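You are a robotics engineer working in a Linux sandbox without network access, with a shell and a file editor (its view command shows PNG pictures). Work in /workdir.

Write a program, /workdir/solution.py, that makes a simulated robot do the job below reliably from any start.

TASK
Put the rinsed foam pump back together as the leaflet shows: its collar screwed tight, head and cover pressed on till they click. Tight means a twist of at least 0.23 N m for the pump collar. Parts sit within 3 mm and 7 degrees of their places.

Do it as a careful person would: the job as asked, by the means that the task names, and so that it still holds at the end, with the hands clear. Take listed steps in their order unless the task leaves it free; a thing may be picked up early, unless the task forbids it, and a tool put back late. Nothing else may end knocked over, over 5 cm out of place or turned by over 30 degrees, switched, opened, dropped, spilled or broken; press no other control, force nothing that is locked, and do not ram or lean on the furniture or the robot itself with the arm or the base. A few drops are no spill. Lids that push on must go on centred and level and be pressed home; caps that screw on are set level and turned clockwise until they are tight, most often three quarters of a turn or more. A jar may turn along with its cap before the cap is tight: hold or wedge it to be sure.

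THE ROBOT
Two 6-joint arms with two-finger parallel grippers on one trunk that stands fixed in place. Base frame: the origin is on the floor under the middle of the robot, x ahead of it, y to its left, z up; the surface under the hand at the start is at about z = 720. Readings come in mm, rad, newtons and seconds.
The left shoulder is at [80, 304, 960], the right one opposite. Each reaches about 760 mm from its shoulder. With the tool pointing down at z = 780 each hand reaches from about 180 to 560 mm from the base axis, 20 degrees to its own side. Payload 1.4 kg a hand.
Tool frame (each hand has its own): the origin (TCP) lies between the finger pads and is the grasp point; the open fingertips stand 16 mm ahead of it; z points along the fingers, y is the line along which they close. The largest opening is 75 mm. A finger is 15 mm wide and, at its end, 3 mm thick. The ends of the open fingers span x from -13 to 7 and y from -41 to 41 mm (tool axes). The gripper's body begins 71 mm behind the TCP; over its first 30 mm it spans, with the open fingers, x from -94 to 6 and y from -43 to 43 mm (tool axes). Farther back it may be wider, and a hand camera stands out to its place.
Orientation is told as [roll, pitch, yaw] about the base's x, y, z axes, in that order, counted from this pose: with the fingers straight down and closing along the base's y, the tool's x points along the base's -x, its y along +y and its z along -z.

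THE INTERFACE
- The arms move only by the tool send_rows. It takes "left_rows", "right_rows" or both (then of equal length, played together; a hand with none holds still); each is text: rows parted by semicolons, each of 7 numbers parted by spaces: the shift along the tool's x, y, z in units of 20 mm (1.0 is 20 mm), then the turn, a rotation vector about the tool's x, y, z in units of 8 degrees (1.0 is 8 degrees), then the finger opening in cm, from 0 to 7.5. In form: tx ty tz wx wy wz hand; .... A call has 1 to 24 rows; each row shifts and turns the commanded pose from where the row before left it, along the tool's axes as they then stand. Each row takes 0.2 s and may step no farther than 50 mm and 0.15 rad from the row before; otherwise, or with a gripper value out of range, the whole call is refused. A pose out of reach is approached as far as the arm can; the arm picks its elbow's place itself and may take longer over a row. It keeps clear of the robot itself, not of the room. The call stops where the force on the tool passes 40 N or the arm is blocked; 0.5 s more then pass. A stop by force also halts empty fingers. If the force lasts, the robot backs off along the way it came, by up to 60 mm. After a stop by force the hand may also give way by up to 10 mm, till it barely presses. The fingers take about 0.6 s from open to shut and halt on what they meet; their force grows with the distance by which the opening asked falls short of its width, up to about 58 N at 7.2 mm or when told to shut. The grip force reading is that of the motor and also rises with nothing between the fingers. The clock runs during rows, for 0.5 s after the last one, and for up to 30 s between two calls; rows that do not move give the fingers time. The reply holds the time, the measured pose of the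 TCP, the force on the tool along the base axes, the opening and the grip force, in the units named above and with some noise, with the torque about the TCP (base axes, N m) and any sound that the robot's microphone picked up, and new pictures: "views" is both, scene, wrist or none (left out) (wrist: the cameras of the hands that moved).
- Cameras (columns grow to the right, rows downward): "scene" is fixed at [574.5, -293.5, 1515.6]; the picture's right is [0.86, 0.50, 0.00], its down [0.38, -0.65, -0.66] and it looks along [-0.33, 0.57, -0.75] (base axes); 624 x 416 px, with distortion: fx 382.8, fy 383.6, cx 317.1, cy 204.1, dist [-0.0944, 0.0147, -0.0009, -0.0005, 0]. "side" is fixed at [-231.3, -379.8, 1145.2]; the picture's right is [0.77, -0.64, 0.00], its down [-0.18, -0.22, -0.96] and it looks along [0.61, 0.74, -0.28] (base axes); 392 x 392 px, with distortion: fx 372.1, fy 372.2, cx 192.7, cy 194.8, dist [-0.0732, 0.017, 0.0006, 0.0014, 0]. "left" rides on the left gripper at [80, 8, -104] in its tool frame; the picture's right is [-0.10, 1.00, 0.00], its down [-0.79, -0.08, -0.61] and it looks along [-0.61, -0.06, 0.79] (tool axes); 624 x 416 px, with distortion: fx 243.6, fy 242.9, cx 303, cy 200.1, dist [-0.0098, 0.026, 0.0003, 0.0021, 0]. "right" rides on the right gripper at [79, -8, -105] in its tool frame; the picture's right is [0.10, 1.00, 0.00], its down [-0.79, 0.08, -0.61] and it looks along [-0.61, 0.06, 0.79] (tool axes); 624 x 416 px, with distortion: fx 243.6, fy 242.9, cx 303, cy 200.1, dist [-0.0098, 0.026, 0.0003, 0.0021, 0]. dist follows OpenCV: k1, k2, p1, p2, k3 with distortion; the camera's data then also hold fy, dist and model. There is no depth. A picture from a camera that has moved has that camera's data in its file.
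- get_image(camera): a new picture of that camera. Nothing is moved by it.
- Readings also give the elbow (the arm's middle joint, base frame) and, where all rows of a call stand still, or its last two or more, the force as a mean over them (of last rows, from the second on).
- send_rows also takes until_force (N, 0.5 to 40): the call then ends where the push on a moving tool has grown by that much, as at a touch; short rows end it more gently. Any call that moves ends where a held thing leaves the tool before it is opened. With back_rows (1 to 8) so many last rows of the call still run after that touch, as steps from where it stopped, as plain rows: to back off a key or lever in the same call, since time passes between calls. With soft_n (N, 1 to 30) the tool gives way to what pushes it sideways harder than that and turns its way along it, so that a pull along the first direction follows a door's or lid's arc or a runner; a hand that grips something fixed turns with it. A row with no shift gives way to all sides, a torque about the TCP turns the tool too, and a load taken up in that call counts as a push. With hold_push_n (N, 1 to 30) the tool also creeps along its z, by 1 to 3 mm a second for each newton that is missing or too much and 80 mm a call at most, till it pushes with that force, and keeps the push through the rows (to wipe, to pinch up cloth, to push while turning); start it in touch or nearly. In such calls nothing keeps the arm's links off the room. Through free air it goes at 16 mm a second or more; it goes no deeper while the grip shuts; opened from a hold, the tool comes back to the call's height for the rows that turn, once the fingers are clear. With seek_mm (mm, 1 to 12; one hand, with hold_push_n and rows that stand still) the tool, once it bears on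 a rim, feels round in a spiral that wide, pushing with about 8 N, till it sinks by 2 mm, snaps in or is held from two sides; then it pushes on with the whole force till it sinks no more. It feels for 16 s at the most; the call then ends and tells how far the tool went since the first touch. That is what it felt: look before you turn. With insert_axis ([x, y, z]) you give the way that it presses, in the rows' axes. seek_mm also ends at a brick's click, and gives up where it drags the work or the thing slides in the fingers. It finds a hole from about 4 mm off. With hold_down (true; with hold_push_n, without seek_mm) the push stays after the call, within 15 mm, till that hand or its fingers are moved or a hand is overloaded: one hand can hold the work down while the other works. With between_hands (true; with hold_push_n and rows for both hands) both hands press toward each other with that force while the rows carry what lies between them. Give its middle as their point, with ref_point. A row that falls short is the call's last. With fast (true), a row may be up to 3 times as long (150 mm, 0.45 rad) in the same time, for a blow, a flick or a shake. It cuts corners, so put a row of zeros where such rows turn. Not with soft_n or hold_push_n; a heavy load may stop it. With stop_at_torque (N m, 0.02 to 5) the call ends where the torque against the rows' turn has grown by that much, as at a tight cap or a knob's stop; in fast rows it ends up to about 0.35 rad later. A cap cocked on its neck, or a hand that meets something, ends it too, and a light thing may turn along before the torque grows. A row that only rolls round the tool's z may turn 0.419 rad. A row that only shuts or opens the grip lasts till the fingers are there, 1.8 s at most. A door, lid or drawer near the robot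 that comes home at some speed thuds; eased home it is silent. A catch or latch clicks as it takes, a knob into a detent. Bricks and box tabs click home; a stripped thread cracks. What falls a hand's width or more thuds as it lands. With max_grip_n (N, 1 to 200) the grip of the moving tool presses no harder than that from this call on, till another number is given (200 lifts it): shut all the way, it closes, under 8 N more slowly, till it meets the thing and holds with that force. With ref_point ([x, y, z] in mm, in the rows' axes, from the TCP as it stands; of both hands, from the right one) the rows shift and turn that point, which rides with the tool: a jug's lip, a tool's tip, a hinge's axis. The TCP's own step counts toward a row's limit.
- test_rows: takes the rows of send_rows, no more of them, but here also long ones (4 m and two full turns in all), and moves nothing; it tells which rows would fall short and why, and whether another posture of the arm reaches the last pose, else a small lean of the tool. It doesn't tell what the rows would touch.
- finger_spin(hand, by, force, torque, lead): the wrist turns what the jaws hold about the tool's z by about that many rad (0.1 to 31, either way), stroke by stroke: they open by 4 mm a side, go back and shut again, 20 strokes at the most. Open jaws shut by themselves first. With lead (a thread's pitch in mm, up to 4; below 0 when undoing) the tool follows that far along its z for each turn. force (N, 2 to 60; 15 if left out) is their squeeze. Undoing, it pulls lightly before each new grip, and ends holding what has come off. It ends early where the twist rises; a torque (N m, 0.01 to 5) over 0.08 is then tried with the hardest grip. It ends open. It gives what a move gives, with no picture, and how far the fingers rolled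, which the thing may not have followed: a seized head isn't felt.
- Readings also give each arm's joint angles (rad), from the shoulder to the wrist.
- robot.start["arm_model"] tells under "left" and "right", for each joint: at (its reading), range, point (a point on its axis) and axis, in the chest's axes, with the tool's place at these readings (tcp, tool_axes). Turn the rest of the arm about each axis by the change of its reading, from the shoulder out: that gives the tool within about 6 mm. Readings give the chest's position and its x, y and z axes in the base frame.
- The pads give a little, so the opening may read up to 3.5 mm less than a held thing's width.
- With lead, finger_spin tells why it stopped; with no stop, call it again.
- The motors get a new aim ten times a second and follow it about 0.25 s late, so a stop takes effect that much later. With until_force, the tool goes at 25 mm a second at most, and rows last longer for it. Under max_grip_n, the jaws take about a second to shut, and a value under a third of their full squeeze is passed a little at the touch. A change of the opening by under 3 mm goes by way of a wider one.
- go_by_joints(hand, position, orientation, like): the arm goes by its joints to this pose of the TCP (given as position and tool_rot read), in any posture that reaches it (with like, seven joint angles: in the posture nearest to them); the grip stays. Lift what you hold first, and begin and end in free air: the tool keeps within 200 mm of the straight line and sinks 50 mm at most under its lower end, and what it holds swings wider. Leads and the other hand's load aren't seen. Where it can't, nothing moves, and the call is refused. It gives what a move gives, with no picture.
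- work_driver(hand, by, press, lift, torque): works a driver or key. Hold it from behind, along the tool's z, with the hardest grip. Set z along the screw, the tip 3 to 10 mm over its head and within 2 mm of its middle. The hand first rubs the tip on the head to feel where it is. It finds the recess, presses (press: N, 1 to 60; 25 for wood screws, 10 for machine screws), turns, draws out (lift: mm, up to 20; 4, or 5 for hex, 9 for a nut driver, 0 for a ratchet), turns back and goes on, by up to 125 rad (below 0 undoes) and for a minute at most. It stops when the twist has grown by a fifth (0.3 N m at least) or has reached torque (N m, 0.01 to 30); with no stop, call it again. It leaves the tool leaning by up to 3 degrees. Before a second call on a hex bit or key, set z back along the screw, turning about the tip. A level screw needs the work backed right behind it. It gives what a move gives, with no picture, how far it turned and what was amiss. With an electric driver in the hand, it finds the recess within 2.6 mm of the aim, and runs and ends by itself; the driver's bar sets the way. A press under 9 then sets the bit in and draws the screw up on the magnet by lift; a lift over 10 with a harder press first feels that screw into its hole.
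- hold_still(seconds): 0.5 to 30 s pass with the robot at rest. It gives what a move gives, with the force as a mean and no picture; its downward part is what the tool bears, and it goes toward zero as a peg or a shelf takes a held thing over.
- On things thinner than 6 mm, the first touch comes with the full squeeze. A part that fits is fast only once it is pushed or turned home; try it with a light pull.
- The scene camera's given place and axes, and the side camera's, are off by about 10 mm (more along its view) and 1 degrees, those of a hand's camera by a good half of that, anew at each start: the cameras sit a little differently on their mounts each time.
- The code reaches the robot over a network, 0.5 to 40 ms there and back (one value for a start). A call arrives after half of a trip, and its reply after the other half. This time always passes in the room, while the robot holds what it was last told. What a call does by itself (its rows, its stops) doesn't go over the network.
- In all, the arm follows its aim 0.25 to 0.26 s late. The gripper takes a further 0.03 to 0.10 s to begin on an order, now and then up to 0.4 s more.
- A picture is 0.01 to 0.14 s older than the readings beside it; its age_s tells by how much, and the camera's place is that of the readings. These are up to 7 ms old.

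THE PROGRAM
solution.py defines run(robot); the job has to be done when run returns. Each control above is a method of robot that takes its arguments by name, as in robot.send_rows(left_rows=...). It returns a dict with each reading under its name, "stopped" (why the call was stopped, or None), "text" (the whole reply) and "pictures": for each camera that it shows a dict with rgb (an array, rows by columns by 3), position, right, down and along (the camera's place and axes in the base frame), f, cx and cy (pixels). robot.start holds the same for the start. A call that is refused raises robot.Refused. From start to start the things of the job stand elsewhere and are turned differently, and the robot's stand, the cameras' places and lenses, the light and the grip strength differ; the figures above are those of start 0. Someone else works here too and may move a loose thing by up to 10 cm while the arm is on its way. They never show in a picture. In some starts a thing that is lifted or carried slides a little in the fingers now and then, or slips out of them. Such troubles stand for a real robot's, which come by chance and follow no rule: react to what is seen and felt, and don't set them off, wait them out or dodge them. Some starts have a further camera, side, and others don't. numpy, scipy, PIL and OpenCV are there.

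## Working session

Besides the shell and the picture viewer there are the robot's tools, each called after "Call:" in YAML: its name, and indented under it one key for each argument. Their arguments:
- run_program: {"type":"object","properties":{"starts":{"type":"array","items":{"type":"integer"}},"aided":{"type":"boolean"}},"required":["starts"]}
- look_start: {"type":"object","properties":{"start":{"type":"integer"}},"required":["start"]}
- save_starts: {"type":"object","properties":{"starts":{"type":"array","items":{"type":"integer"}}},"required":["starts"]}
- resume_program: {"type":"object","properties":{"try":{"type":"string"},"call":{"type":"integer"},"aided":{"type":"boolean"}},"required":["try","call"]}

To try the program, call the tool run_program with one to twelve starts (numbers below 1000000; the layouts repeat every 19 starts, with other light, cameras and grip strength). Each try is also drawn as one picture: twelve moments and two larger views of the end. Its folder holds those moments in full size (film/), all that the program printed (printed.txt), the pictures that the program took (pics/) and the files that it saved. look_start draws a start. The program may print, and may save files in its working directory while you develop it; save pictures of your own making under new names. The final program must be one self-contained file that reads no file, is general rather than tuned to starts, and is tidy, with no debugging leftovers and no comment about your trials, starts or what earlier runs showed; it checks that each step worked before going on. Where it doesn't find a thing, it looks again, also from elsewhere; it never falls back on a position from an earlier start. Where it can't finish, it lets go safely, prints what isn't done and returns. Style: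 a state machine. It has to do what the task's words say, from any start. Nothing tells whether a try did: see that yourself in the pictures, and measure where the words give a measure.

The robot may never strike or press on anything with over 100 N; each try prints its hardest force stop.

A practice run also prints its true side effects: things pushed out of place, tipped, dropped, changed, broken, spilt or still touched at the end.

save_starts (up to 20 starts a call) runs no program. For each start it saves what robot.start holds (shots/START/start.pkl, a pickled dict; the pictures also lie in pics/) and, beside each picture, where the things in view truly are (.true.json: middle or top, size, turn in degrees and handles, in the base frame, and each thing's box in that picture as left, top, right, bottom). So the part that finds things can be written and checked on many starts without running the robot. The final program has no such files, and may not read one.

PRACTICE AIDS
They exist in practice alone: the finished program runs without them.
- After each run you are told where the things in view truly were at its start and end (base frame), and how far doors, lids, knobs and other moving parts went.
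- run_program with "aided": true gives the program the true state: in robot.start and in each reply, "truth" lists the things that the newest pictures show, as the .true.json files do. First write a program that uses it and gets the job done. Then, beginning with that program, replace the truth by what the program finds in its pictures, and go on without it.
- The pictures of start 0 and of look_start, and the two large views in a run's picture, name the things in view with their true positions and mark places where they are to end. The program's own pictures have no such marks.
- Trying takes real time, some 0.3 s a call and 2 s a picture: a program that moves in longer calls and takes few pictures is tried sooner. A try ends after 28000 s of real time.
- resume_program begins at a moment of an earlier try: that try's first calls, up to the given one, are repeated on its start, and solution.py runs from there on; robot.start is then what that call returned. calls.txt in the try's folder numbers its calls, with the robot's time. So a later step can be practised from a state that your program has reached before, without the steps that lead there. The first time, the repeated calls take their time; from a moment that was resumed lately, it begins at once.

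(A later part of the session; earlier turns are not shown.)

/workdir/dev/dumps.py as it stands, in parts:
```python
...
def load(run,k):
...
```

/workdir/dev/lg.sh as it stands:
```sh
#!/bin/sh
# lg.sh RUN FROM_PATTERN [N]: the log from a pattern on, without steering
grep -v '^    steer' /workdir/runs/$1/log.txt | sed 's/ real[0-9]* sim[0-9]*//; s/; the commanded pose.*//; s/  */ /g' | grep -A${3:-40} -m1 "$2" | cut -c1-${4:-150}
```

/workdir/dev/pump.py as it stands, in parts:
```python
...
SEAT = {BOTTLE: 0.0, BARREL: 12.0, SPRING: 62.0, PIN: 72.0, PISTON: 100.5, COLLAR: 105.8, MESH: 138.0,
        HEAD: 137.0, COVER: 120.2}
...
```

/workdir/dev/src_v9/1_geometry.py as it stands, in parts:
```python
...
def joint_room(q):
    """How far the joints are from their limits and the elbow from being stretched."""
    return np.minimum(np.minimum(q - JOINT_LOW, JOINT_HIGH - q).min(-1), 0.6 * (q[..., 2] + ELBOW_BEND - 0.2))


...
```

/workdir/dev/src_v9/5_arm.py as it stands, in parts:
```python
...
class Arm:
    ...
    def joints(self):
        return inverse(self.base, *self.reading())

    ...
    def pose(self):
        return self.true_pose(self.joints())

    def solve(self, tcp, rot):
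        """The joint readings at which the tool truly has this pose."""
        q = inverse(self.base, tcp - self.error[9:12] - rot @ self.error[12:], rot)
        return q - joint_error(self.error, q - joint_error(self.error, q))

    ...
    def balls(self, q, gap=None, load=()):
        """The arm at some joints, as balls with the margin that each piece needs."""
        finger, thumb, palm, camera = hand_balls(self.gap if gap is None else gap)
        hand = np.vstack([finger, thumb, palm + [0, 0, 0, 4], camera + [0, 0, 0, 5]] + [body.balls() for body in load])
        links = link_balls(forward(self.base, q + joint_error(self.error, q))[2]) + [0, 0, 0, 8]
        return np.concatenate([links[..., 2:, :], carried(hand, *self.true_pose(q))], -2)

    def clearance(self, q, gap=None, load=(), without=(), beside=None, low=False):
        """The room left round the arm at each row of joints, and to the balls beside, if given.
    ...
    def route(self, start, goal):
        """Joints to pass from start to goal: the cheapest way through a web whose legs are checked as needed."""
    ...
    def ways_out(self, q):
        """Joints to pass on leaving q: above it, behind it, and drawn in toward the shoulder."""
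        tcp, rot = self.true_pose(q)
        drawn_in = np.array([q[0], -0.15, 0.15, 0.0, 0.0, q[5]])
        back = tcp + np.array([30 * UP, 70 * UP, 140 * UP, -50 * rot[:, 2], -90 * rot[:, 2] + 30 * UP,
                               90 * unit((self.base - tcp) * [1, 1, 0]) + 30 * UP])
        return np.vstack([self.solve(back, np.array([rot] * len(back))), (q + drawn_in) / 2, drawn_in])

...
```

Call:
run_program:
  starts: [95,96,97,98,99,100,101,102,103,104,105,106]
  aided: true

```text
start 95: the program ran to its end; ended at 935 s after 589 calls; force stops 0; side effects: none; picture: runs/051_start95/film.png
truly, at the start (base frame, mm): pump bottle middle [304.0, 473.0, 779.0], turned -115.0 degrees; pump barrel middle [323.0, 160.0, 732.0], turned 41.0 degrees; pump spring middle [424.0, 113.0, 738.0], turned -70.0 degrees; valve pin middle [326.0, 352.0, 748.0], turned -91.0 degrees; pump piston middle [365.0, 242.0, 743.0], turned 177.0 degrees; foam mesh middle [466.0, 169.0, 730.0], turned 177.0 degrees; pump collar middle [322.0, -2.0, 735.0], turned 162.0 degrees; pump head middle [410.0, 204.0, 734.0], turned 0.0 degrees; pump cover middle [468.0, -52.0, 747.0], turned 143.0 degrees; filter housing middle [305.0, -145.0, 785.0], turned -90.0 degrees; parts holder middle [371.0, 351.0, 762.0], turned -91.0 degrees; filter housing middle [393.0, -145.0, 785.0], turned -90.0 degrees; filter housing middle [481.0, -145.0, 785.0], turned -90.0 degrees; sediment cartridge middle [305.0, -240.0, 777.0], turned -90.0 degrees; drip grid middle [227.0, -200.0, 733.0], turned -90.0 degrees; carbon cartridge middle [393.0, -240.0, 777.0], turned -90.0 degrees
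truly, at the end (base frame, mm): pump bottle middle [284.0, 156.0, 779.0], turned 118.0 degrees; pump barrel middle [284.0, 156.0, 789.0], turned 73.0 degrees; pump spring middle [285.0, 155.0, 800.0], turned 93.0 degrees; pump piston middle [284.0, 156.0, 844.0], turned -23.0 degrees; foam mesh middle [285.0, 156.0, 868.0], turned 94.0 degrees; pump collar middle [284.0, 156.0, 841.0], turned 157.0 degrees; pump head middle [285.0, 153.0, 872.0], turned 6.0 degrees; pump cover middle [284.0, 156.0, 867.0], turned -137.0 degrees; sediment cartridge middle [305.0, -240.0, 777.0], turned -90.0 degrees; carbon cartridge middle [393.0, -240.0, 777.0], turned -90.0 degrees; seal ring middle [245.0, -352.0, 734.0], turned -90.0 degrees; filter housing middle [305.0, -145.0, 785.0], turned -90.0 degrees; filter housing middle [393.0, -145.0, 785.0], turned -90.0 degrees; parts holder middle [371.0, 351.0, 762.0], turned -91.0 degrees; drip grid middle [227.0, -200.0, 733.0], turned -90.0 degrees; seal ring middle [245.0, -440.0, 734.0], turned -90.0 degrees
setback: the cover is not where it was
The pump is assembled.
END calls 589 pics 106 real 1692 cpu 146 setbacks 1 MB 347

start 96: the program ran to its end; ended at 856 s after 501 calls; force stops 0; side effects: none; picture: runs/051_start96/film.png
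truly, at the start (base frame, mm): pump bottle middle [359.0, 243.0, 779.0], turned 179.0 degrees; pump barrel middle [485.0, 110.0, 732.0], turned 159.0 degrees; pump spring middle [446.0, 186.0, 738.0], turned 9.0 degrees; valve pin middle [269.0, 320.0, 748.0], turned -90.0 degrees; pump piston middle [222.0, 76.0, 743.0], turned 68.0 degrees; foam mesh middle [460.0, 220.0, 730.0], turned 6.0 degrees; pump collar middle [343.0, 1.0, 735.0], turned -54.0 degrees; pump head middle [243.0, 224.0, 734.0], turned -130.0 degrees; pump cover middle [385.0, 134.0, 747.0], turned 10.0 degrees; filter housing middle [305.0, -145.0, 785.0], turned -90.0 degrees; parts holder middle [314.0, 320.0, 762.0], turned -90.0 degrees; filter housing middle [393.0, -145.0, 785.0], turned -90.0 degrees; filter housing middle [481.0, -145.0, 785.0], turned -90.0 degrees; sediment cartridge middle [305.0, -240.0, 777.0], turned -90.0 degrees; drip grid middle [227.0, -200.0, 733.0], turned -90.0 degrees; carbon cartridge middle [393.0, -240.0, 777.0], turned -90.0 degrees
truly, at the end (base frame, mm): pump bottle middle [260.0, 105.0, 779.0], turned 97.0 degrees; pump barrel middle [260.0, 105.0, 789.0], turned 92.0 degrees; pump spring middle [260.0, 106.0, 800.0], turned 0.0 degrees; pump piston middle [260.0, 106.0, 844.0], turned -11.0 degrees; foam mesh middle [260.0, 106.0, 868.0], turned -43.0 degrees; pump collar middle [260.0, 105.0, 841.0], turned 24.0 degrees; pump head middle [258.0, 103.0, 872.0], turned -40.0 degrees; pump cover middle [260.0, 105.0, 867.0], turned 1.0 degrees; sediment cartridge middle [305.0, -240.0, 777.0], turned -90.0 degrees; carbon cartridge middle [393.0, -240.0, 777.0], turned -90.0 degrees; seal ring middle [245.0, -352.0, 734.0], turned -90.0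 degrees; parts holder middle [314.0, 320.0, 762.0], turned -90.0 degrees; filter housing middle [305.0, -145.0, 785.0], turned -90.0 degrees; seal ring middle [245.0, -440.0, 734.0], turned -90.0 degrees; drip grid middle [227.0, -200.0, 733.0], turned -90.0 degrees; filter housing middle [393.0, -145.0, 785.0], turned -90.0 degrees
setback: the head's nozzle would be between the fingers
The pump is assembled.
END calls 501 pics 96 real 1464 cpu 131 setbacks 1 MB 350

start 97: the program ran to its end; ended at 898 s after 523 calls; force stops 0; side effects: none; picture: runs/051_start97/film.png
truly, at the start (base frame, mm): pump bottle middle [386.0, 217.0, 779.0], turned 45.0 degrees; pump barrel middle [270.0, 161.0, 732.0], turned 179.0 degrees; pump spring middle [469.0, 184.0, 738.0], turned 3.0 degrees; valve pin middle [350.0, 364.0, 748.0], turned -80.0 degrees; pump piston middle [472.0, 104.0, 743.0], turned 70.0 degrees; foam mesh middle [485.0, 232.0, 730.0], turned -112.0 degrees; pump collar middle [388.0, 67.0, 735.0], turned 160.0 degrees; pump head middle [334.0, -25.0, 734.0], turned -24.0 degrees; pump cover middle [260.0, 59.0, 747.0], turned 68.0 degrees; filter housing middle [305.0, -145.0, 785.0], turned -90.0 degrees; filter housing middle [393.0, -145.0, 785.0], turned -90.0 degrees; parts holder middle [394.0, 372.0, 762.0], turned -80.0 degrees; sediment cartridge middle [305.0, -240.0, 777.0], turned -90.0 degrees; filter housing middle [481.0, -145.0, 785.0], turned -90.0 degrees; drip grid middle [227.0, -200.0, 733.0], turned -90.0 degrees; carbon cartridge middle [393.0, -240.0, 777.0], turned -90.0 degrees
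truly, at the end (base frame, mm): pump bottle middle [347.0, 164.0, 779.0], turned -89.0 degrees; pump barrel middle [347.0, 164.0, 789.0], turned -134.0 degrees; pump spring middle [346.0, 163.0, 800.0], turned -72.0 degrees; pump piston middle [347.0, 164.0, 844.0], turned 37.0 degrees; pump collar middle [347.0, 164.0, 841.0], turned 171.0 degrees; pump head middle [346.0, 161.0, 872.0], turned -24.0 degrees; pump cover middle [347.0, 164.0, 867.0], turned 159.0 degrees; sediment cartridge middle [305.0, -240.0, 777.0], turned -90.0 degrees; seal ring middle [245.0, -352.0, 734.0], turned -90.0 degrees; carbon cartridge middle [393.0, -240.0, 777.0], turned -90.0 degrees; filter housing middle [305.0, -145.0, 785.0], turned -90.0 degrees; seal ring middle [245.0, -440.0, 734.0], turned -90.0 degrees; drip grid middle [227.0, -200.0, 733.0], turned -90.0 degrees; filter housing middle [393.0, -145.0, 785.0], turned -90.0 degrees; seal rest middle [245.0, -440.0, 726.0], turned -90.0 degrees; parts holder middle [394.0, 372.0, 762.0], turned -80.0 degrees
setback: the piston is not where it was
The pump is assembled.
END calls 523 pics 99 real 1504 cpu 142 setbacks 1 MB 349

start 98: the program ran to its end; ended at 636 s after 352 calls; force stops 0; side effects: none; picture: runs/051_start98/film.png
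truly, at the start (base frame, mm): pump bottle middle [427.0, 452.0, 779.0], turned -139.0 degrees; pump barrel middle [541.0, 239.0, 732.0], turned -7.0 degrees; pump spring middle [343.0, 97.0, 738.0], turned 104.0 degrees; valve pin middle [311.0, 307.0, 748.0], turned -87.0 degrees; pump piston middle [517.0, 68.0, 743.0], turned -177.0 degrees; foam mesh middle [450.0, 241.0, 730.0], turned 119.0 degrees; pump collar middle [435.0, 172.0, 735.0], turned 77.0 degrees; pump head middle [438.0, 9.0, 734.0], turned 53.0 degrees; pump cover middle [328.0, 214.0, 747.0], turned -112.0 degrees; filter housing middle [355.0, -145.0, 785.0], turned -90.0 degrees; parts holder middle [356.0, 310.0, 762.0], turned -87.0 degrees; filter housing middle [443.0, -145.0, 785.0], turned -90.0 degrees; drip grid middle [277.0, -200.0, 733.0], turned -90.0 degrees; sediment cartridge middle [355.0, -240.0, 777.0], turned -90.0 degrees; filter housing middle [531.0, -145.0, 785.0], turned -90.0 degrees; carbon cartridge middle [443.0, -240.0, 777.0], turned -90.0 degrees
truly, at the end (base frame, mm): pump bottle middle [276.0, 109.0, 779.0], turned 117.0 degrees; pump barrel middle [276.0, 109.0, 789.0], turned -130.0 degrees; pump spring middle [276.0, 109.0, 800.0], turned -34.0 degrees; valve pin middle [277.0, 109.0, 815.0], turned 158.0 degrees; pump piston middle [276.0, 109.0, 844.0], turned -1.0 degrees; foam mesh middle [450.0, 241.0, 730.0], turned 119.0 degrees; pump collar middle [276.0, 109.0, 841.0], turned 152.0 degrees; pump head middle [438.0, 9.0, 734.0], turned 53.0 degrees; pump cover middle [328.0, 214.0, 747.0], turned -112.0 degrees; sediment cartridge middle [355.0, -240.0, 777.0], turned -90.0 degrees; seal ring middle [295.0, -352.0, 734.0], turned -90.0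 degrees; parts holder middle [356.0, 310.0, 762.0], turned -87.0 degrees; filter housing middle [355.0, -145.0, 785.0], turned -90.0 degrees; carbon cartridge middle [443.0, -240.0, 777.0], turned -90.0 degrees; seal ring middle [295.0, -440.0, 734.0], turned -90.0 degrees; drip grid middle [277.0, -200.0, 733.0], turned -90.0 degrees
setback: the right arm has no clear way
setback: the right arm has no clear way
setback: the right arm has no clear way
Not done: the mesh is not fitted; the head is not fitted; the cover is not fitted; the col
END calls 352 pics 104 real 1142 cpu 148 setbacks 20 MB 345

start 99: the program ran to its end; ended at 969 s after 565 calls; force stops 0; side effects: none; picture: runs/051_start99/film.png
truly, at the start (base frame, mm): pump bottle middle [234.0, 232.0, 779.0], turned -176.0 degrees; pump barrel middle [430.0, 410.0, 732.0], turned 62.0 degrees; pump spring middle [266.0, 386.0, 738.0], turned -112.0 degrees; valve pin middle [270.0, 335.0, 748.0], turned -90.0 degrees; pump piston middle [395.0, 119.0, 743.0], turned 121.0 degrees; foam mesh middle [248.0, 47.0, 730.0], turned 60.0 degrees; pump collar middle [386.0, -51.0, 735.0], turned 79.0 degrees; pump head middle [327.0, 222.0, 734.0], turned 25.0 degrees; pump cover middle [306.0, 74.0, 747.0], turned -24.0 degrees; filter housing middle [255.0, -145.0, 785.0], turned -90.0 degrees; filter housing middle [343.0, -145.0, 785.0], turned -90.0 degrees; parts holder middle [315.0, 335.0, 762.0], turned -90.0 degrees; filter housing middle [431.0, -145.0, 785.0], turned -90.0 degrees; sediment cartridge middle [255.0, -240.0, 777.0], turned -90.0 degrees; carbon cartridge middle [343.0, -240.0, 777.0], turned -90.0 degrees; drip grid middle [177.0, -200.0, 733.0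], turned -90.0 degrees
truly, at the end (base frame, mm): pump bottle middle [414.0, 154.0, 779.0], turned -45.0 degrees; pump barrel middle [414.0, 154.0, 789.0], turned -119.0 degrees; pump spring middle [414.0, 155.0, 800.0], turned -128.0 degrees; pump piston middle [413.0, 154.0, 844.0], turned -117.0 degrees; pump collar middle [414.0, 154.0, 841.0], turned 24.0 degrees; pump head middle [412.0, 152.0, 872.0], turned -25.0 degrees; pump cover middle [414.0, 154.0, 867.0], turned -7.0 degrees; sediment cartridge middle [255.0, -240.0, 777.0], turned -90.0 degrees; carbon cartridge middle [343.0, -240.0, 777.0], turned -90.0 degrees; parts holder middle [315.0, 335.0, 762.0], turned -90.0 degrees; filter housing middle [255.0, -145.0, 785.0], turned -90.0 degrees; seal ring middle [195.0, -352.0, 734.0], turned -90.0 degrees; filter housing middle [343.0, -145.0, 785.0], turned -90.0 degrees; ceramic cartridge middle [431.0, -240.0, 777.0], turned -90.0 degrees; seal ring middle [195.0, -440.0, 734.0], turned -90.0 degrees; water filter base middle [360.0, -440.0, 750.0], turned -90.0 degrees
The pump is assembled.
END calls 565 pics 101 real 1608 cpu 143 setbacks 0 MB 350

start 100: the program ran to its end; ended at 852 s after 484 calls; force stops 0; side effects: none; picture: runs/051_start100/film.png
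truly, at the start (base frame, mm): pump bottle middle [270.0, 229.0, 779.0], turned 5.0 degrees; pump barrel middle [377.0, 280.0, 734.0], turned 44.0 degrees; pump spring middle [412.0, 426.0, 738.0], turned 44.0 degrees; valve pin middle [267.0, 331.0, 748.0], turned -87.0 degrees; pump piston middle [431.0, 77.0, 743.0], turned 46.0 degrees; foam mesh middle [492.0, 165.0, 730.0], turned -135.0 degrees; pump collar middle [385.0, -60.0, 735.0], turned -146.0 degrees; pump head middle [409.0, 19.0, 734.0], turned 38.0 degrees; pump cover middle [369.0, 153.0, 747.0], turned 101.0 degrees; filter housing middle [305.0, -145.0, 785.0], turned -90.0 degrees; parts holder middle [312.0, 333.0, 762.0], turned -87.0 degrees; filter housing middle [393.0, -145.0, 785.0], turned -90.0 degrees; sediment cartridge middle [305.0, -240.0, 777.0], turned -90.0 degrees; filter housing middle [481.0, -145.0, 785.0], turned -90.0 degrees; drip grid middle [227.0, -200.0, 733.0], turned -90.0 degrees; carbon cartridge middle [393.0, -240.0, 777.0], turned -90.0 degrees
truly, at the end (base frame, mm): pump bottle middle [264.0, 73.0, 779.0], turned -49.0 degrees; pump barrel middle [263.0, 73.0, 789.0], turned -33.0 degrees; pump piston middle [263.0, 73.0, 844.0], turned 30.0 degrees; foam mesh middle [263.0, 73.0, 868.0], turned 13.0 degrees; pump collar middle [264.0, 72.0, 841.0], turned -7.0 degrees; pump head middle [266.0, 71.0, 872.0], turned 53.0 degrees; pump cover middle [264.0, 72.0, 867.0], turned 152.0 degrees; sediment cartridge middle [305.0, -240.0, 777.0], turned -90.0 degrees; carbon cartridge middle [393.0, -240.0, 777.0], turned -90.0 degrees; parts holder middle [312.0, 333.0, 762.0], turned -87.0 degrees; seal ring middle [245.0, -352.0, 734.0], turned -90.0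 degrees; filter housing middle [305.0, -145.0, 785.0], turned -90.0 degrees; filter housing middle [393.0, -145.0, 785.0], turned -90.0 degrees; seal ring middle [245.0, -440.0, 734.0], turned -90.0 degrees; drip grid middle [227.0, -200.0, 733.0], turned -90.0 degrees; seal rest middle [245.0, -440.0, 726.0], turned -90.0 degrees
The pump is assembled.
END calls 484 pics 94 real 1451 cpu 127 setbacks 0 MB 345

start 101: the program ran to its end; ended at 1004 s after 584 calls; force stops 0; side effects: none; picture: runs/051_start101/film.png
truly, at the start (base frame, mm): pump bottle middle [354.0, 456.0, 779.0], turned 85.0 degrees; pump barrel middle [504.0, 267.0, 732.0], turned 159.0 degrees; pump spring middle [306.0, 152.0, 738.0], turned 48.0 degrees; valve pin middle [320.0, 335.0, 748.0], turned -90.0 degrees; pump piston middle [439.0, 2.0, 743.0], turned 41.0 degrees; foam mesh middle [411.0, 252.0, 730.0], turned -80.0 degrees; pump collar middle [294.0, 224.0, 735.0], turned 142.0 degrees; pump head middle [328.0, 74.0, 734.0], turned -124.0 degrees; pump cover middle [463.0, 150.0, 747.0], turned 127.0 degrees; filter housing middle [305.0, -145.0, 785.0], turned -90.0 degrees; filter housing middle [393.0, -145.0, 785.0], turned -90.0 degrees; parts holder middle [365.0, 335.0, 762.0], turned -90.0 degrees; sediment cartridge middle [305.0, -240.0, 777.0], turned -90.0 degrees; filter housing middle [481.0, -145.0, 785.0], turned -90.0 degrees; drip grid middle [227.0, -200.0, 733.0], turned -90.0 degrees; carbon cartridge middle [393.0, -240.0, 777.0], turned -90.0 degrees
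truly, at the end (base frame, mm): pump bottle middle [314.0, 179.0, 779.0], turned -22.0 degrees; pump barrel middle [313.0, 180.0, 789.0], turned -44.0 degrees; valve pin middle [314.0, 181.0, 815.0], turned 140.0 degrees; pump piston middle [313.0, 180.0, 844.0], turned -33.0 degrees; foam mesh middle [313.0, 180.0, 868.0], turned -40.0 degrees; pump collar middle [314.0, 179.0, 841.0], turned -151.0 degrees; pump head middle [312.0, 178.0, 872.0], turned -24.0 degrees; pump cover middle [314.0, 179.0, 867.0], turned 166.0 degrees; sediment cartridge middle [305.0, -240.0, 777.0], turned -90.0 degrees; seal ring middle [245.0, -352.0, 734.0], turned -90.0 degrees; carbon cartridge middle [393.0, -240.0, 777.0], turned -90.0 degrees; filter housing middle [305.0, -145.0, 785.0], turned -90.0 degrees; drip grid middle [227.0, -200.0, 733.0], turned -90.0 degrees; seal ring middle [245.0, -440.0, 734.0], turned -90.0 degrees; filter housing middle [393.0, -145.0, 785.0], turned -90.0 degrees; seal rest middle [245.0, -440.0, 726.0], turned -90.0 degrees
setback: the head's nozzle would be between the fingers
The pump is assembled.
END calls 584 pics 110 real 1680 cpu 156 setbacks 1 MB 349

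start 102: the program ran to its end; ended at 914 s after 563 calls; force stops 0; side effects: none; picture: runs/051_start102/film.png
truly, at the start (base frame, mm): pump bottle middle [261.0, 114.0, 779.0], turned 0.0 degrees; pump barrel middle [366.0, 183.0, 732.0], turned 179.0 degrees; pump spring middle [265.0, 47.0, 738.0], turned -64.0 degrees; valve pin middle [264.0, 313.0, 748.0], turned -79.0 degrees; pump piston middle [412.0, 162.0, 743.0], turned -105.0 degrees; foam mesh middle [240.0, 458.0, 730.0], turned -4.0 degrees; pump collar middle [452.0, 25.0, 735.0], turned -40.0 degrees; pump head middle [430.0, 227.0, 734.0], turned -24.0 degrees; pump cover middle [244.0, 210.0, 747.0], turned -108.0 degrees; filter housing middle [305.0, -145.0, 785.0], turned -90.0 degrees; parts holder middle [308.0, 321.0, 762.0], turned -79.0 degrees; filter housing middle [393.0, -145.0, 785.0], turned -90.0 degrees; sediment cartridge middle [305.0, -240.0, 777.0], turned -90.0 degrees; filter housing middle [481.0, -145.0, 785.0], turned -90.0 degrees; drip grid middle [227.0, -200.0, 733.0], turned -90.0 degrees; carbon cartridge middle [393.0, -240.0, 777.0], turned -90.0 degrees
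truly, at the end (base frame, mm): pump bottle middle [355.0, 127.0, 779.0], turned -96.0 degrees; pump barrel middle [354.0, 126.0, 789.0], turned -78.0 degrees; pump spring middle [354.0, 126.0, 800.0], turned -67.0 degrees; valve pin middle [355.0, 125.0, 815.0], turned 144.0 degrees; pump piston middle [354.0, 126.0, 844.0], turned -162.0 degrees; foam mesh middle [355.0, 126.0, 868.0], turned 7.0 degrees; pump collar middle [355.0, 127.0, 841.0], turned 9.0 degrees; pump head middle [353.0, 124.0, 872.0], turned -37.0 degrees; pump cover middle [355.0, 127.0, 867.0], turned -91.0 degrees; sediment cartridge middle [305.0, -240.0, 777.0], turned -90.0 degrees; seal ring middle [245.0, -352.0, 734.0], turned -90.0 degrees; carbon cartridge middle [393.0, -240.0, 777.0], turned -90.0 degrees; parts holder middle [308.0, 321.0, 762.0], turned -79.0 degrees; filter housing middle [305.0, -145.0, 785.0], turned -90.0 degrees; seal ring middle [245.0, -440.0, 734.0], turned -90.0 degrees; drip grid middle [227.0, -200.0, 733.0], turned -90.0 degrees
setback: the cover is not where it was
The pump is assembled.
END calls 563 pics 101 real 1600 cpu 142 setbacks 1 MB 346

start 103: the program ran to its end; ended at 1044 s after 621 calls; force stops 0; side effects: none; picture: runs/051_start103/film.png
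truly, at the start (base frame, mm): pump bottle middle [485.0, 137.0, 779.0], turned 121.0 degrees; pump barrel middle [457.0, 2.0, 732.0], turned 32.0 degrees; pump spring middle [319.0, 358.0, 743.0], turned 79.0 degrees; valve pin middle [324.0, 331.0, 748.0], turned -102.0 degrees; pump piston middle [379.0, 56.0, 743.0], turned 88.0 degrees; foam mesh middle [439.0, 208.0, 730.0], turned 35.0 degrees; pump collar middle [311.0, 203.0, 735.0], turned -168.0 degrees; pump head middle [234.0, 195.0, 734.0], turned -156.0 degrees; pump cover middle [317.0, 124.0, 747.0], turned -17.0 degrees; filter housing middle [305.0, -195.0, 785.0], turned -90.0 degrees; parts holder middle [369.0, 322.0, 762.0], turned -102.0 degrees; filter housing middle [393.0, -195.0, 785.0], turned -90.0 degrees; filter housing middle [481.0, -195.0, 785.0], turned -90.0 degrees; drip grid middle [227.0, -250.0, 733.0], turned -90.0 degrees; sediment cartridge middle [305.0, -290.0, 777.0], turned -90.0 degrees; carbon cartridge middle [393.0, -290.0, 777.0], turned -90.0 degrees
truly, at the end (base frame, mm): pump bottle middle [339.0, 235.0, 779.0], turned -140.0 degrees; pump barrel middle [340.0, 236.0, 789.0], turned 31.0 degrees; valve pin middle [340.0, 236.0, 815.0], turned 20.0 degrees; pump piston middle [340.0, 235.0, 844.0], turned -52.0 degrees; foam mesh middle [340.0, 236.0, 868.0], turned 98.0 degrees; pump collar middle [339.0, 235.0, 841.0], turned 107.0 degrees; pump head middle [337.0, 236.0, 872.0], turned -97.0 degrees; pump cover middle [339.0, 235.0, 867.0], turned 50.0 degrees; sediment cartridge middle [305.0, -290.0, 777.0], turned -90.0 degrees; filter housing middle [305.0, -195.0, 785.0], turned -90.0 degrees; carbon cartridge middle [393.0, -290.0, 777.0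], turned -90.0 degrees; seal ring middle [245.0, -402.0, 734.0], turned -90.0 degrees; filter housing middle [393.0, -195.0, 785.0], turned -90.0 degrees; drip grid middle [227.0, -250.0, 733.0], turned -90.0 degrees; parts holder middle [368.0, 321.0, 762.0], turned -102.0 degrees; ceramic cartridge middle [481.0, -290.0, 777.0], turned -90.0 degrees
setback: the collar left the fingers
setback: the cover is not where it was
The pump is assembled.
END calls 621 pics 115 real 1807 cpu 169 setbacks 2 MB 354

start 104: the program ran to its end; ended at 942 s after 596 calls; force stops 0; side effects: none; picture: runs/051_start104/film.png
truly, at the start (base frame, mm): pump bottle middle [342.0, 370.0, 779.0], turned 75.0 degrees; pump barrel middle [280.0, 329.0, 732.0], turned -95.0 degrees; pump spring middle [367.0, 92.0, 738.0], turned -165.0 degrees; valve pin middle [285.0, 272.0, 748.0], turned -88.0 degrees; pump piston middle [228.0, 159.0, 743.0], turned 21.0 degrees; foam mesh middle [421.0, 196.0, 730.0], turned 176.0 degrees; pump collar middle [245.0, -34.0, 735.0], turned -140.0 degrees; pump head middle [371.0, 22.0, 734.0], turned 170.0 degrees; pump cover middle [340.0, 171.0, 747.0], turned -59.0 degrees; parts holder middle [330.0, 274.0, 762.0], turned -88.0 degrees; filter housing middle [255.0, -195.0, 785.0], turned -90.0 degrees; filter housing middle [343.0, -195.0, 785.0], turned -90.0 degrees; filter housing middle [431.0, -195.0, 785.0], turned -90.0 degrees; sediment cartridge middle [255.0, -290.0, 777.0], turned -90.0 degrees; drip grid middle [177.0, -250.0, 733.0], turned -90.0 degrees; carbon cartridge middle [343.0, -290.0, 777.0], turned -90.0 degrees
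truly, at the end (base frame, mm): pump bottle middle [255.0, 68.0, 779.0], turned 133.0 degrees; pump barrel middle [254.0, 68.0, 789.0], turned 38.0 degrees; pump spring middle [254.0, 68.0, 800.0], turned -99.0 degrees; valve pin middle [254.0, 69.0, 815.0], turned -33.0 degrees; pump piston middle [254.0, 68.0, 844.0], turned 76.0 degrees; foam mesh middle [254.0, 68.0, 868.0], turned 175.0 degrees; pump collar middle [255.0, 68.0, 841.0], turned 142.0 degrees; pump head middle [257.0, 68.0, 872.0], turned 92.0 degrees; pump cover middle [255.0, 68.0, 867.0], turned -89.0 degrees; sediment cartridge middle [255.0, -290.0, 777.0], turned -90.0 degrees; carbon cartridge middle [343.0, -290.0, 777.0], turned -90.0 degrees; filter housing middle [255.0, -195.0, 785.0], turned -90.0 degrees; filter housing middle [343.0, -195.0, 785.0], turned -90.0 degrees; parts holder middle [330.0, 274.0, 762.0], turned -88.0 degrees; seal ring middle [195.0, -402.0, 734.0], turned -90.0 degrees; drip grid middle [177.0, -250.0, 733.0], turned -90.0 degrees
The pump is assembled.
END calls 596 pics 105 real 1742 cpu 145 setbacks 0 MB 341

start 105: the program ran to its end; ended at 1028 s after 607 calls; force stops 0; side effects: none; picture: runs/051_start105/film.png
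truly, at the start (base frame, mm): pump bottle middle [584.0, -51.0, 779.0], turned 134.0 degrees; pump barrel middle [464.0, 211.0, 732.0], turned 149.0 degrees; pump spring middle [254.0, 305.0, 727.0], turned 94.0 degrees; valve pin middle [340.0, 318.0, 748.0], turned -90.0 degrees; pump piston middle [405.0, 460.0, 743.0], turned 52.0 degrees; foam mesh middle [421.0, 224.0, 730.0], turned 170.0 degrees; pump collar middle [322.0, 138.0, 735.0], turned 121.0 degrees; pump head middle [503.0, 11.0, 734.0], turned -92.0 degrees; pump cover middle [401.0, 85.0, 747.0], turned -93.0 degrees; filter housing middle [355.0, -145.0, 785.0], turned -90.0 degrees; parts holder middle [385.0, 318.0, 762.0], turned -90.0 degrees; filter housing middle [443.0, -145.0, 785.0], turned -90.0 degrees; drip grid middle [277.0, -200.0, 733.0], turned -90.0 degrees; sediment cartridge middle [355.0, -240.0, 777.0], turned -90.0 degrees; filter housing middle [531.0, -145.0, 785.0], turned -90.0 degrees; carbon cartridge middle [443.0, -240.0, 777.0], turned -90.0 degrees
truly, at the end (base frame, mm): pump bottle middle [297.0, 176.0, 779.0], turned -49.0 degrees; pump barrel middle [297.0, 176.0, 789.0], turned 147.0 degrees; pump spring middle [298.0, 177.0, 800.0], turned 62.0 degrees; pump piston middle [298.0, 177.0, 844.0], turned -39.0 degrees; pump collar middle [297.0, 176.0, 841.0], turned -150.0 degrees; pump head middle [295.0, 178.0, 872.0], turned -120.0 degrees; pump cover middle [297.0, 176.0, 867.0], turned -124.0 degrees; sediment cartridge middle [355.0, -240.0, 777.0], turned -90.0 degrees; seal ring middle [295.0, -352.0, 734.0], turned -90.0 degrees; filter housing middle [355.0, -145.0, 785.0], turned -90.0 degrees; seal ring middle [295.0, -440.0, 734.0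], turned -90.0 degrees; parts holder middle [384.0, 318.0, 762.0], turned -91.0 degrees; drip grid middle [277.0, -200.0, 733.0], turned -90.0 degrees; carbon cartridge middle [443.0, -240.0, 777.0], turned -90.0 degrees; seal rest middle [295.0, -440.0, 726.0], turned -90.0 degrees; filter housing middle [443.0, -145.0, 785.0], turned -90.0 degrees
setback: the bottle is not where it was
The pump is assembled.
END calls 607 pics 107 real 1764 cpu 166 setbacks 1 MB 354

start 106: the program ran to its end; ended at 917 s after 547 calls; force stops 0; side effects: none; picture: runs/051_start106/film.png
truly, at the start (base frame, mm): pump bottle middle [478.0, 186.0, 779.0], turned -170.0 degrees; pump barrel middle [290.0, 86.0, 732.0], turned -20.0 degrees; pump spring middle [205.0, 333.0, 738.0], turned 29.0 degrees; valve pin middle [327.0, 347.0, 748.0], turned -82.0 degrees; pump piston middle [347.0, 258.0, 743.0], turned -132.0 degrees; foam mesh middle [411.0, 239.0, 730.0], turned -105.0 degrees; pump collar middle [292.0, -16.0, 735.0], turned -100.0 degrees; pump head middle [237.0, 181.0, 734.0], turned -54.0 degrees; pump cover middle [395.0, -35.0, 747.0], turned -28.0 degrees; filter housing middle [305.0, -145.0, 785.0], turned -90.0 degrees; filter housing middle [393.0, -145.0, 785.0], turned -90.0 degrees; parts holder middle [372.0, 353.0, 762.0], turned -82.0 degrees; sediment cartridge middle [305.0, -240.0, 777.0], turned -90.0 degrees; filter housing middle [481.0, -145.0, 785.0], turned -90.0 degrees; drip grid middle [227.0, -200.0, 733.0], turned -90.0 degrees; carbon cartridge middle [393.0, -240.0, 777.0], turned -90.0 degrees
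truly, at the end (base frame, mm): pump bottle middle [348.0, 141.0, 779.0], turned -128.0 degrees; pump barrel middle [348.0, 141.0, 789.0], turned 84.0 degrees; pump spring middle [348.0, 141.0, 800.0], turned 131.0 degrees; valve pin middle [348.0, 141.0, 815.0], turned -38.0 degrees; pump piston middle [349.0, 141.0, 844.0], turned -86.0 degrees; foam mesh middle [349.0, 140.0, 868.0], turned -83.0 degrees; pump collar middle [348.0, 141.0, 841.0], turned 165.0 degrees; pump head middle [348.0, 139.0, 872.0], turned -19.0 degrees; pump cover middle [348.0, 141.0, 867.0], turned -38.0 degrees; sediment cartridge middle [305.0, -240.0, 777.0], turned -90.0 degrees; carbon cartridge middle [393.0, -240.0, 777.0], turned -90.0 degrees; seal ring middle [245.0, -352.0, 734.0], turned -90.0 degrees; filter housing middle [305.0, -145.0, 785.0], turned -90.0 degrees; parts holder middle [371.0, 353.0, 762.0], turned -82.0 degrees; seal ring middle [245.0, -440.0, 734.0], turned -90.0 degrees; filter housing middle [393.0, -145.0, 785.0], turned -90.0 degrees
setback: the right arm could not get there
setback: the right arm could not get there
setback: the head's nozzle would be between the fingers
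The pump is assembled.
END calls 547 pics 97 real 1526 cpu 137 setbacks 6 MB 349
```

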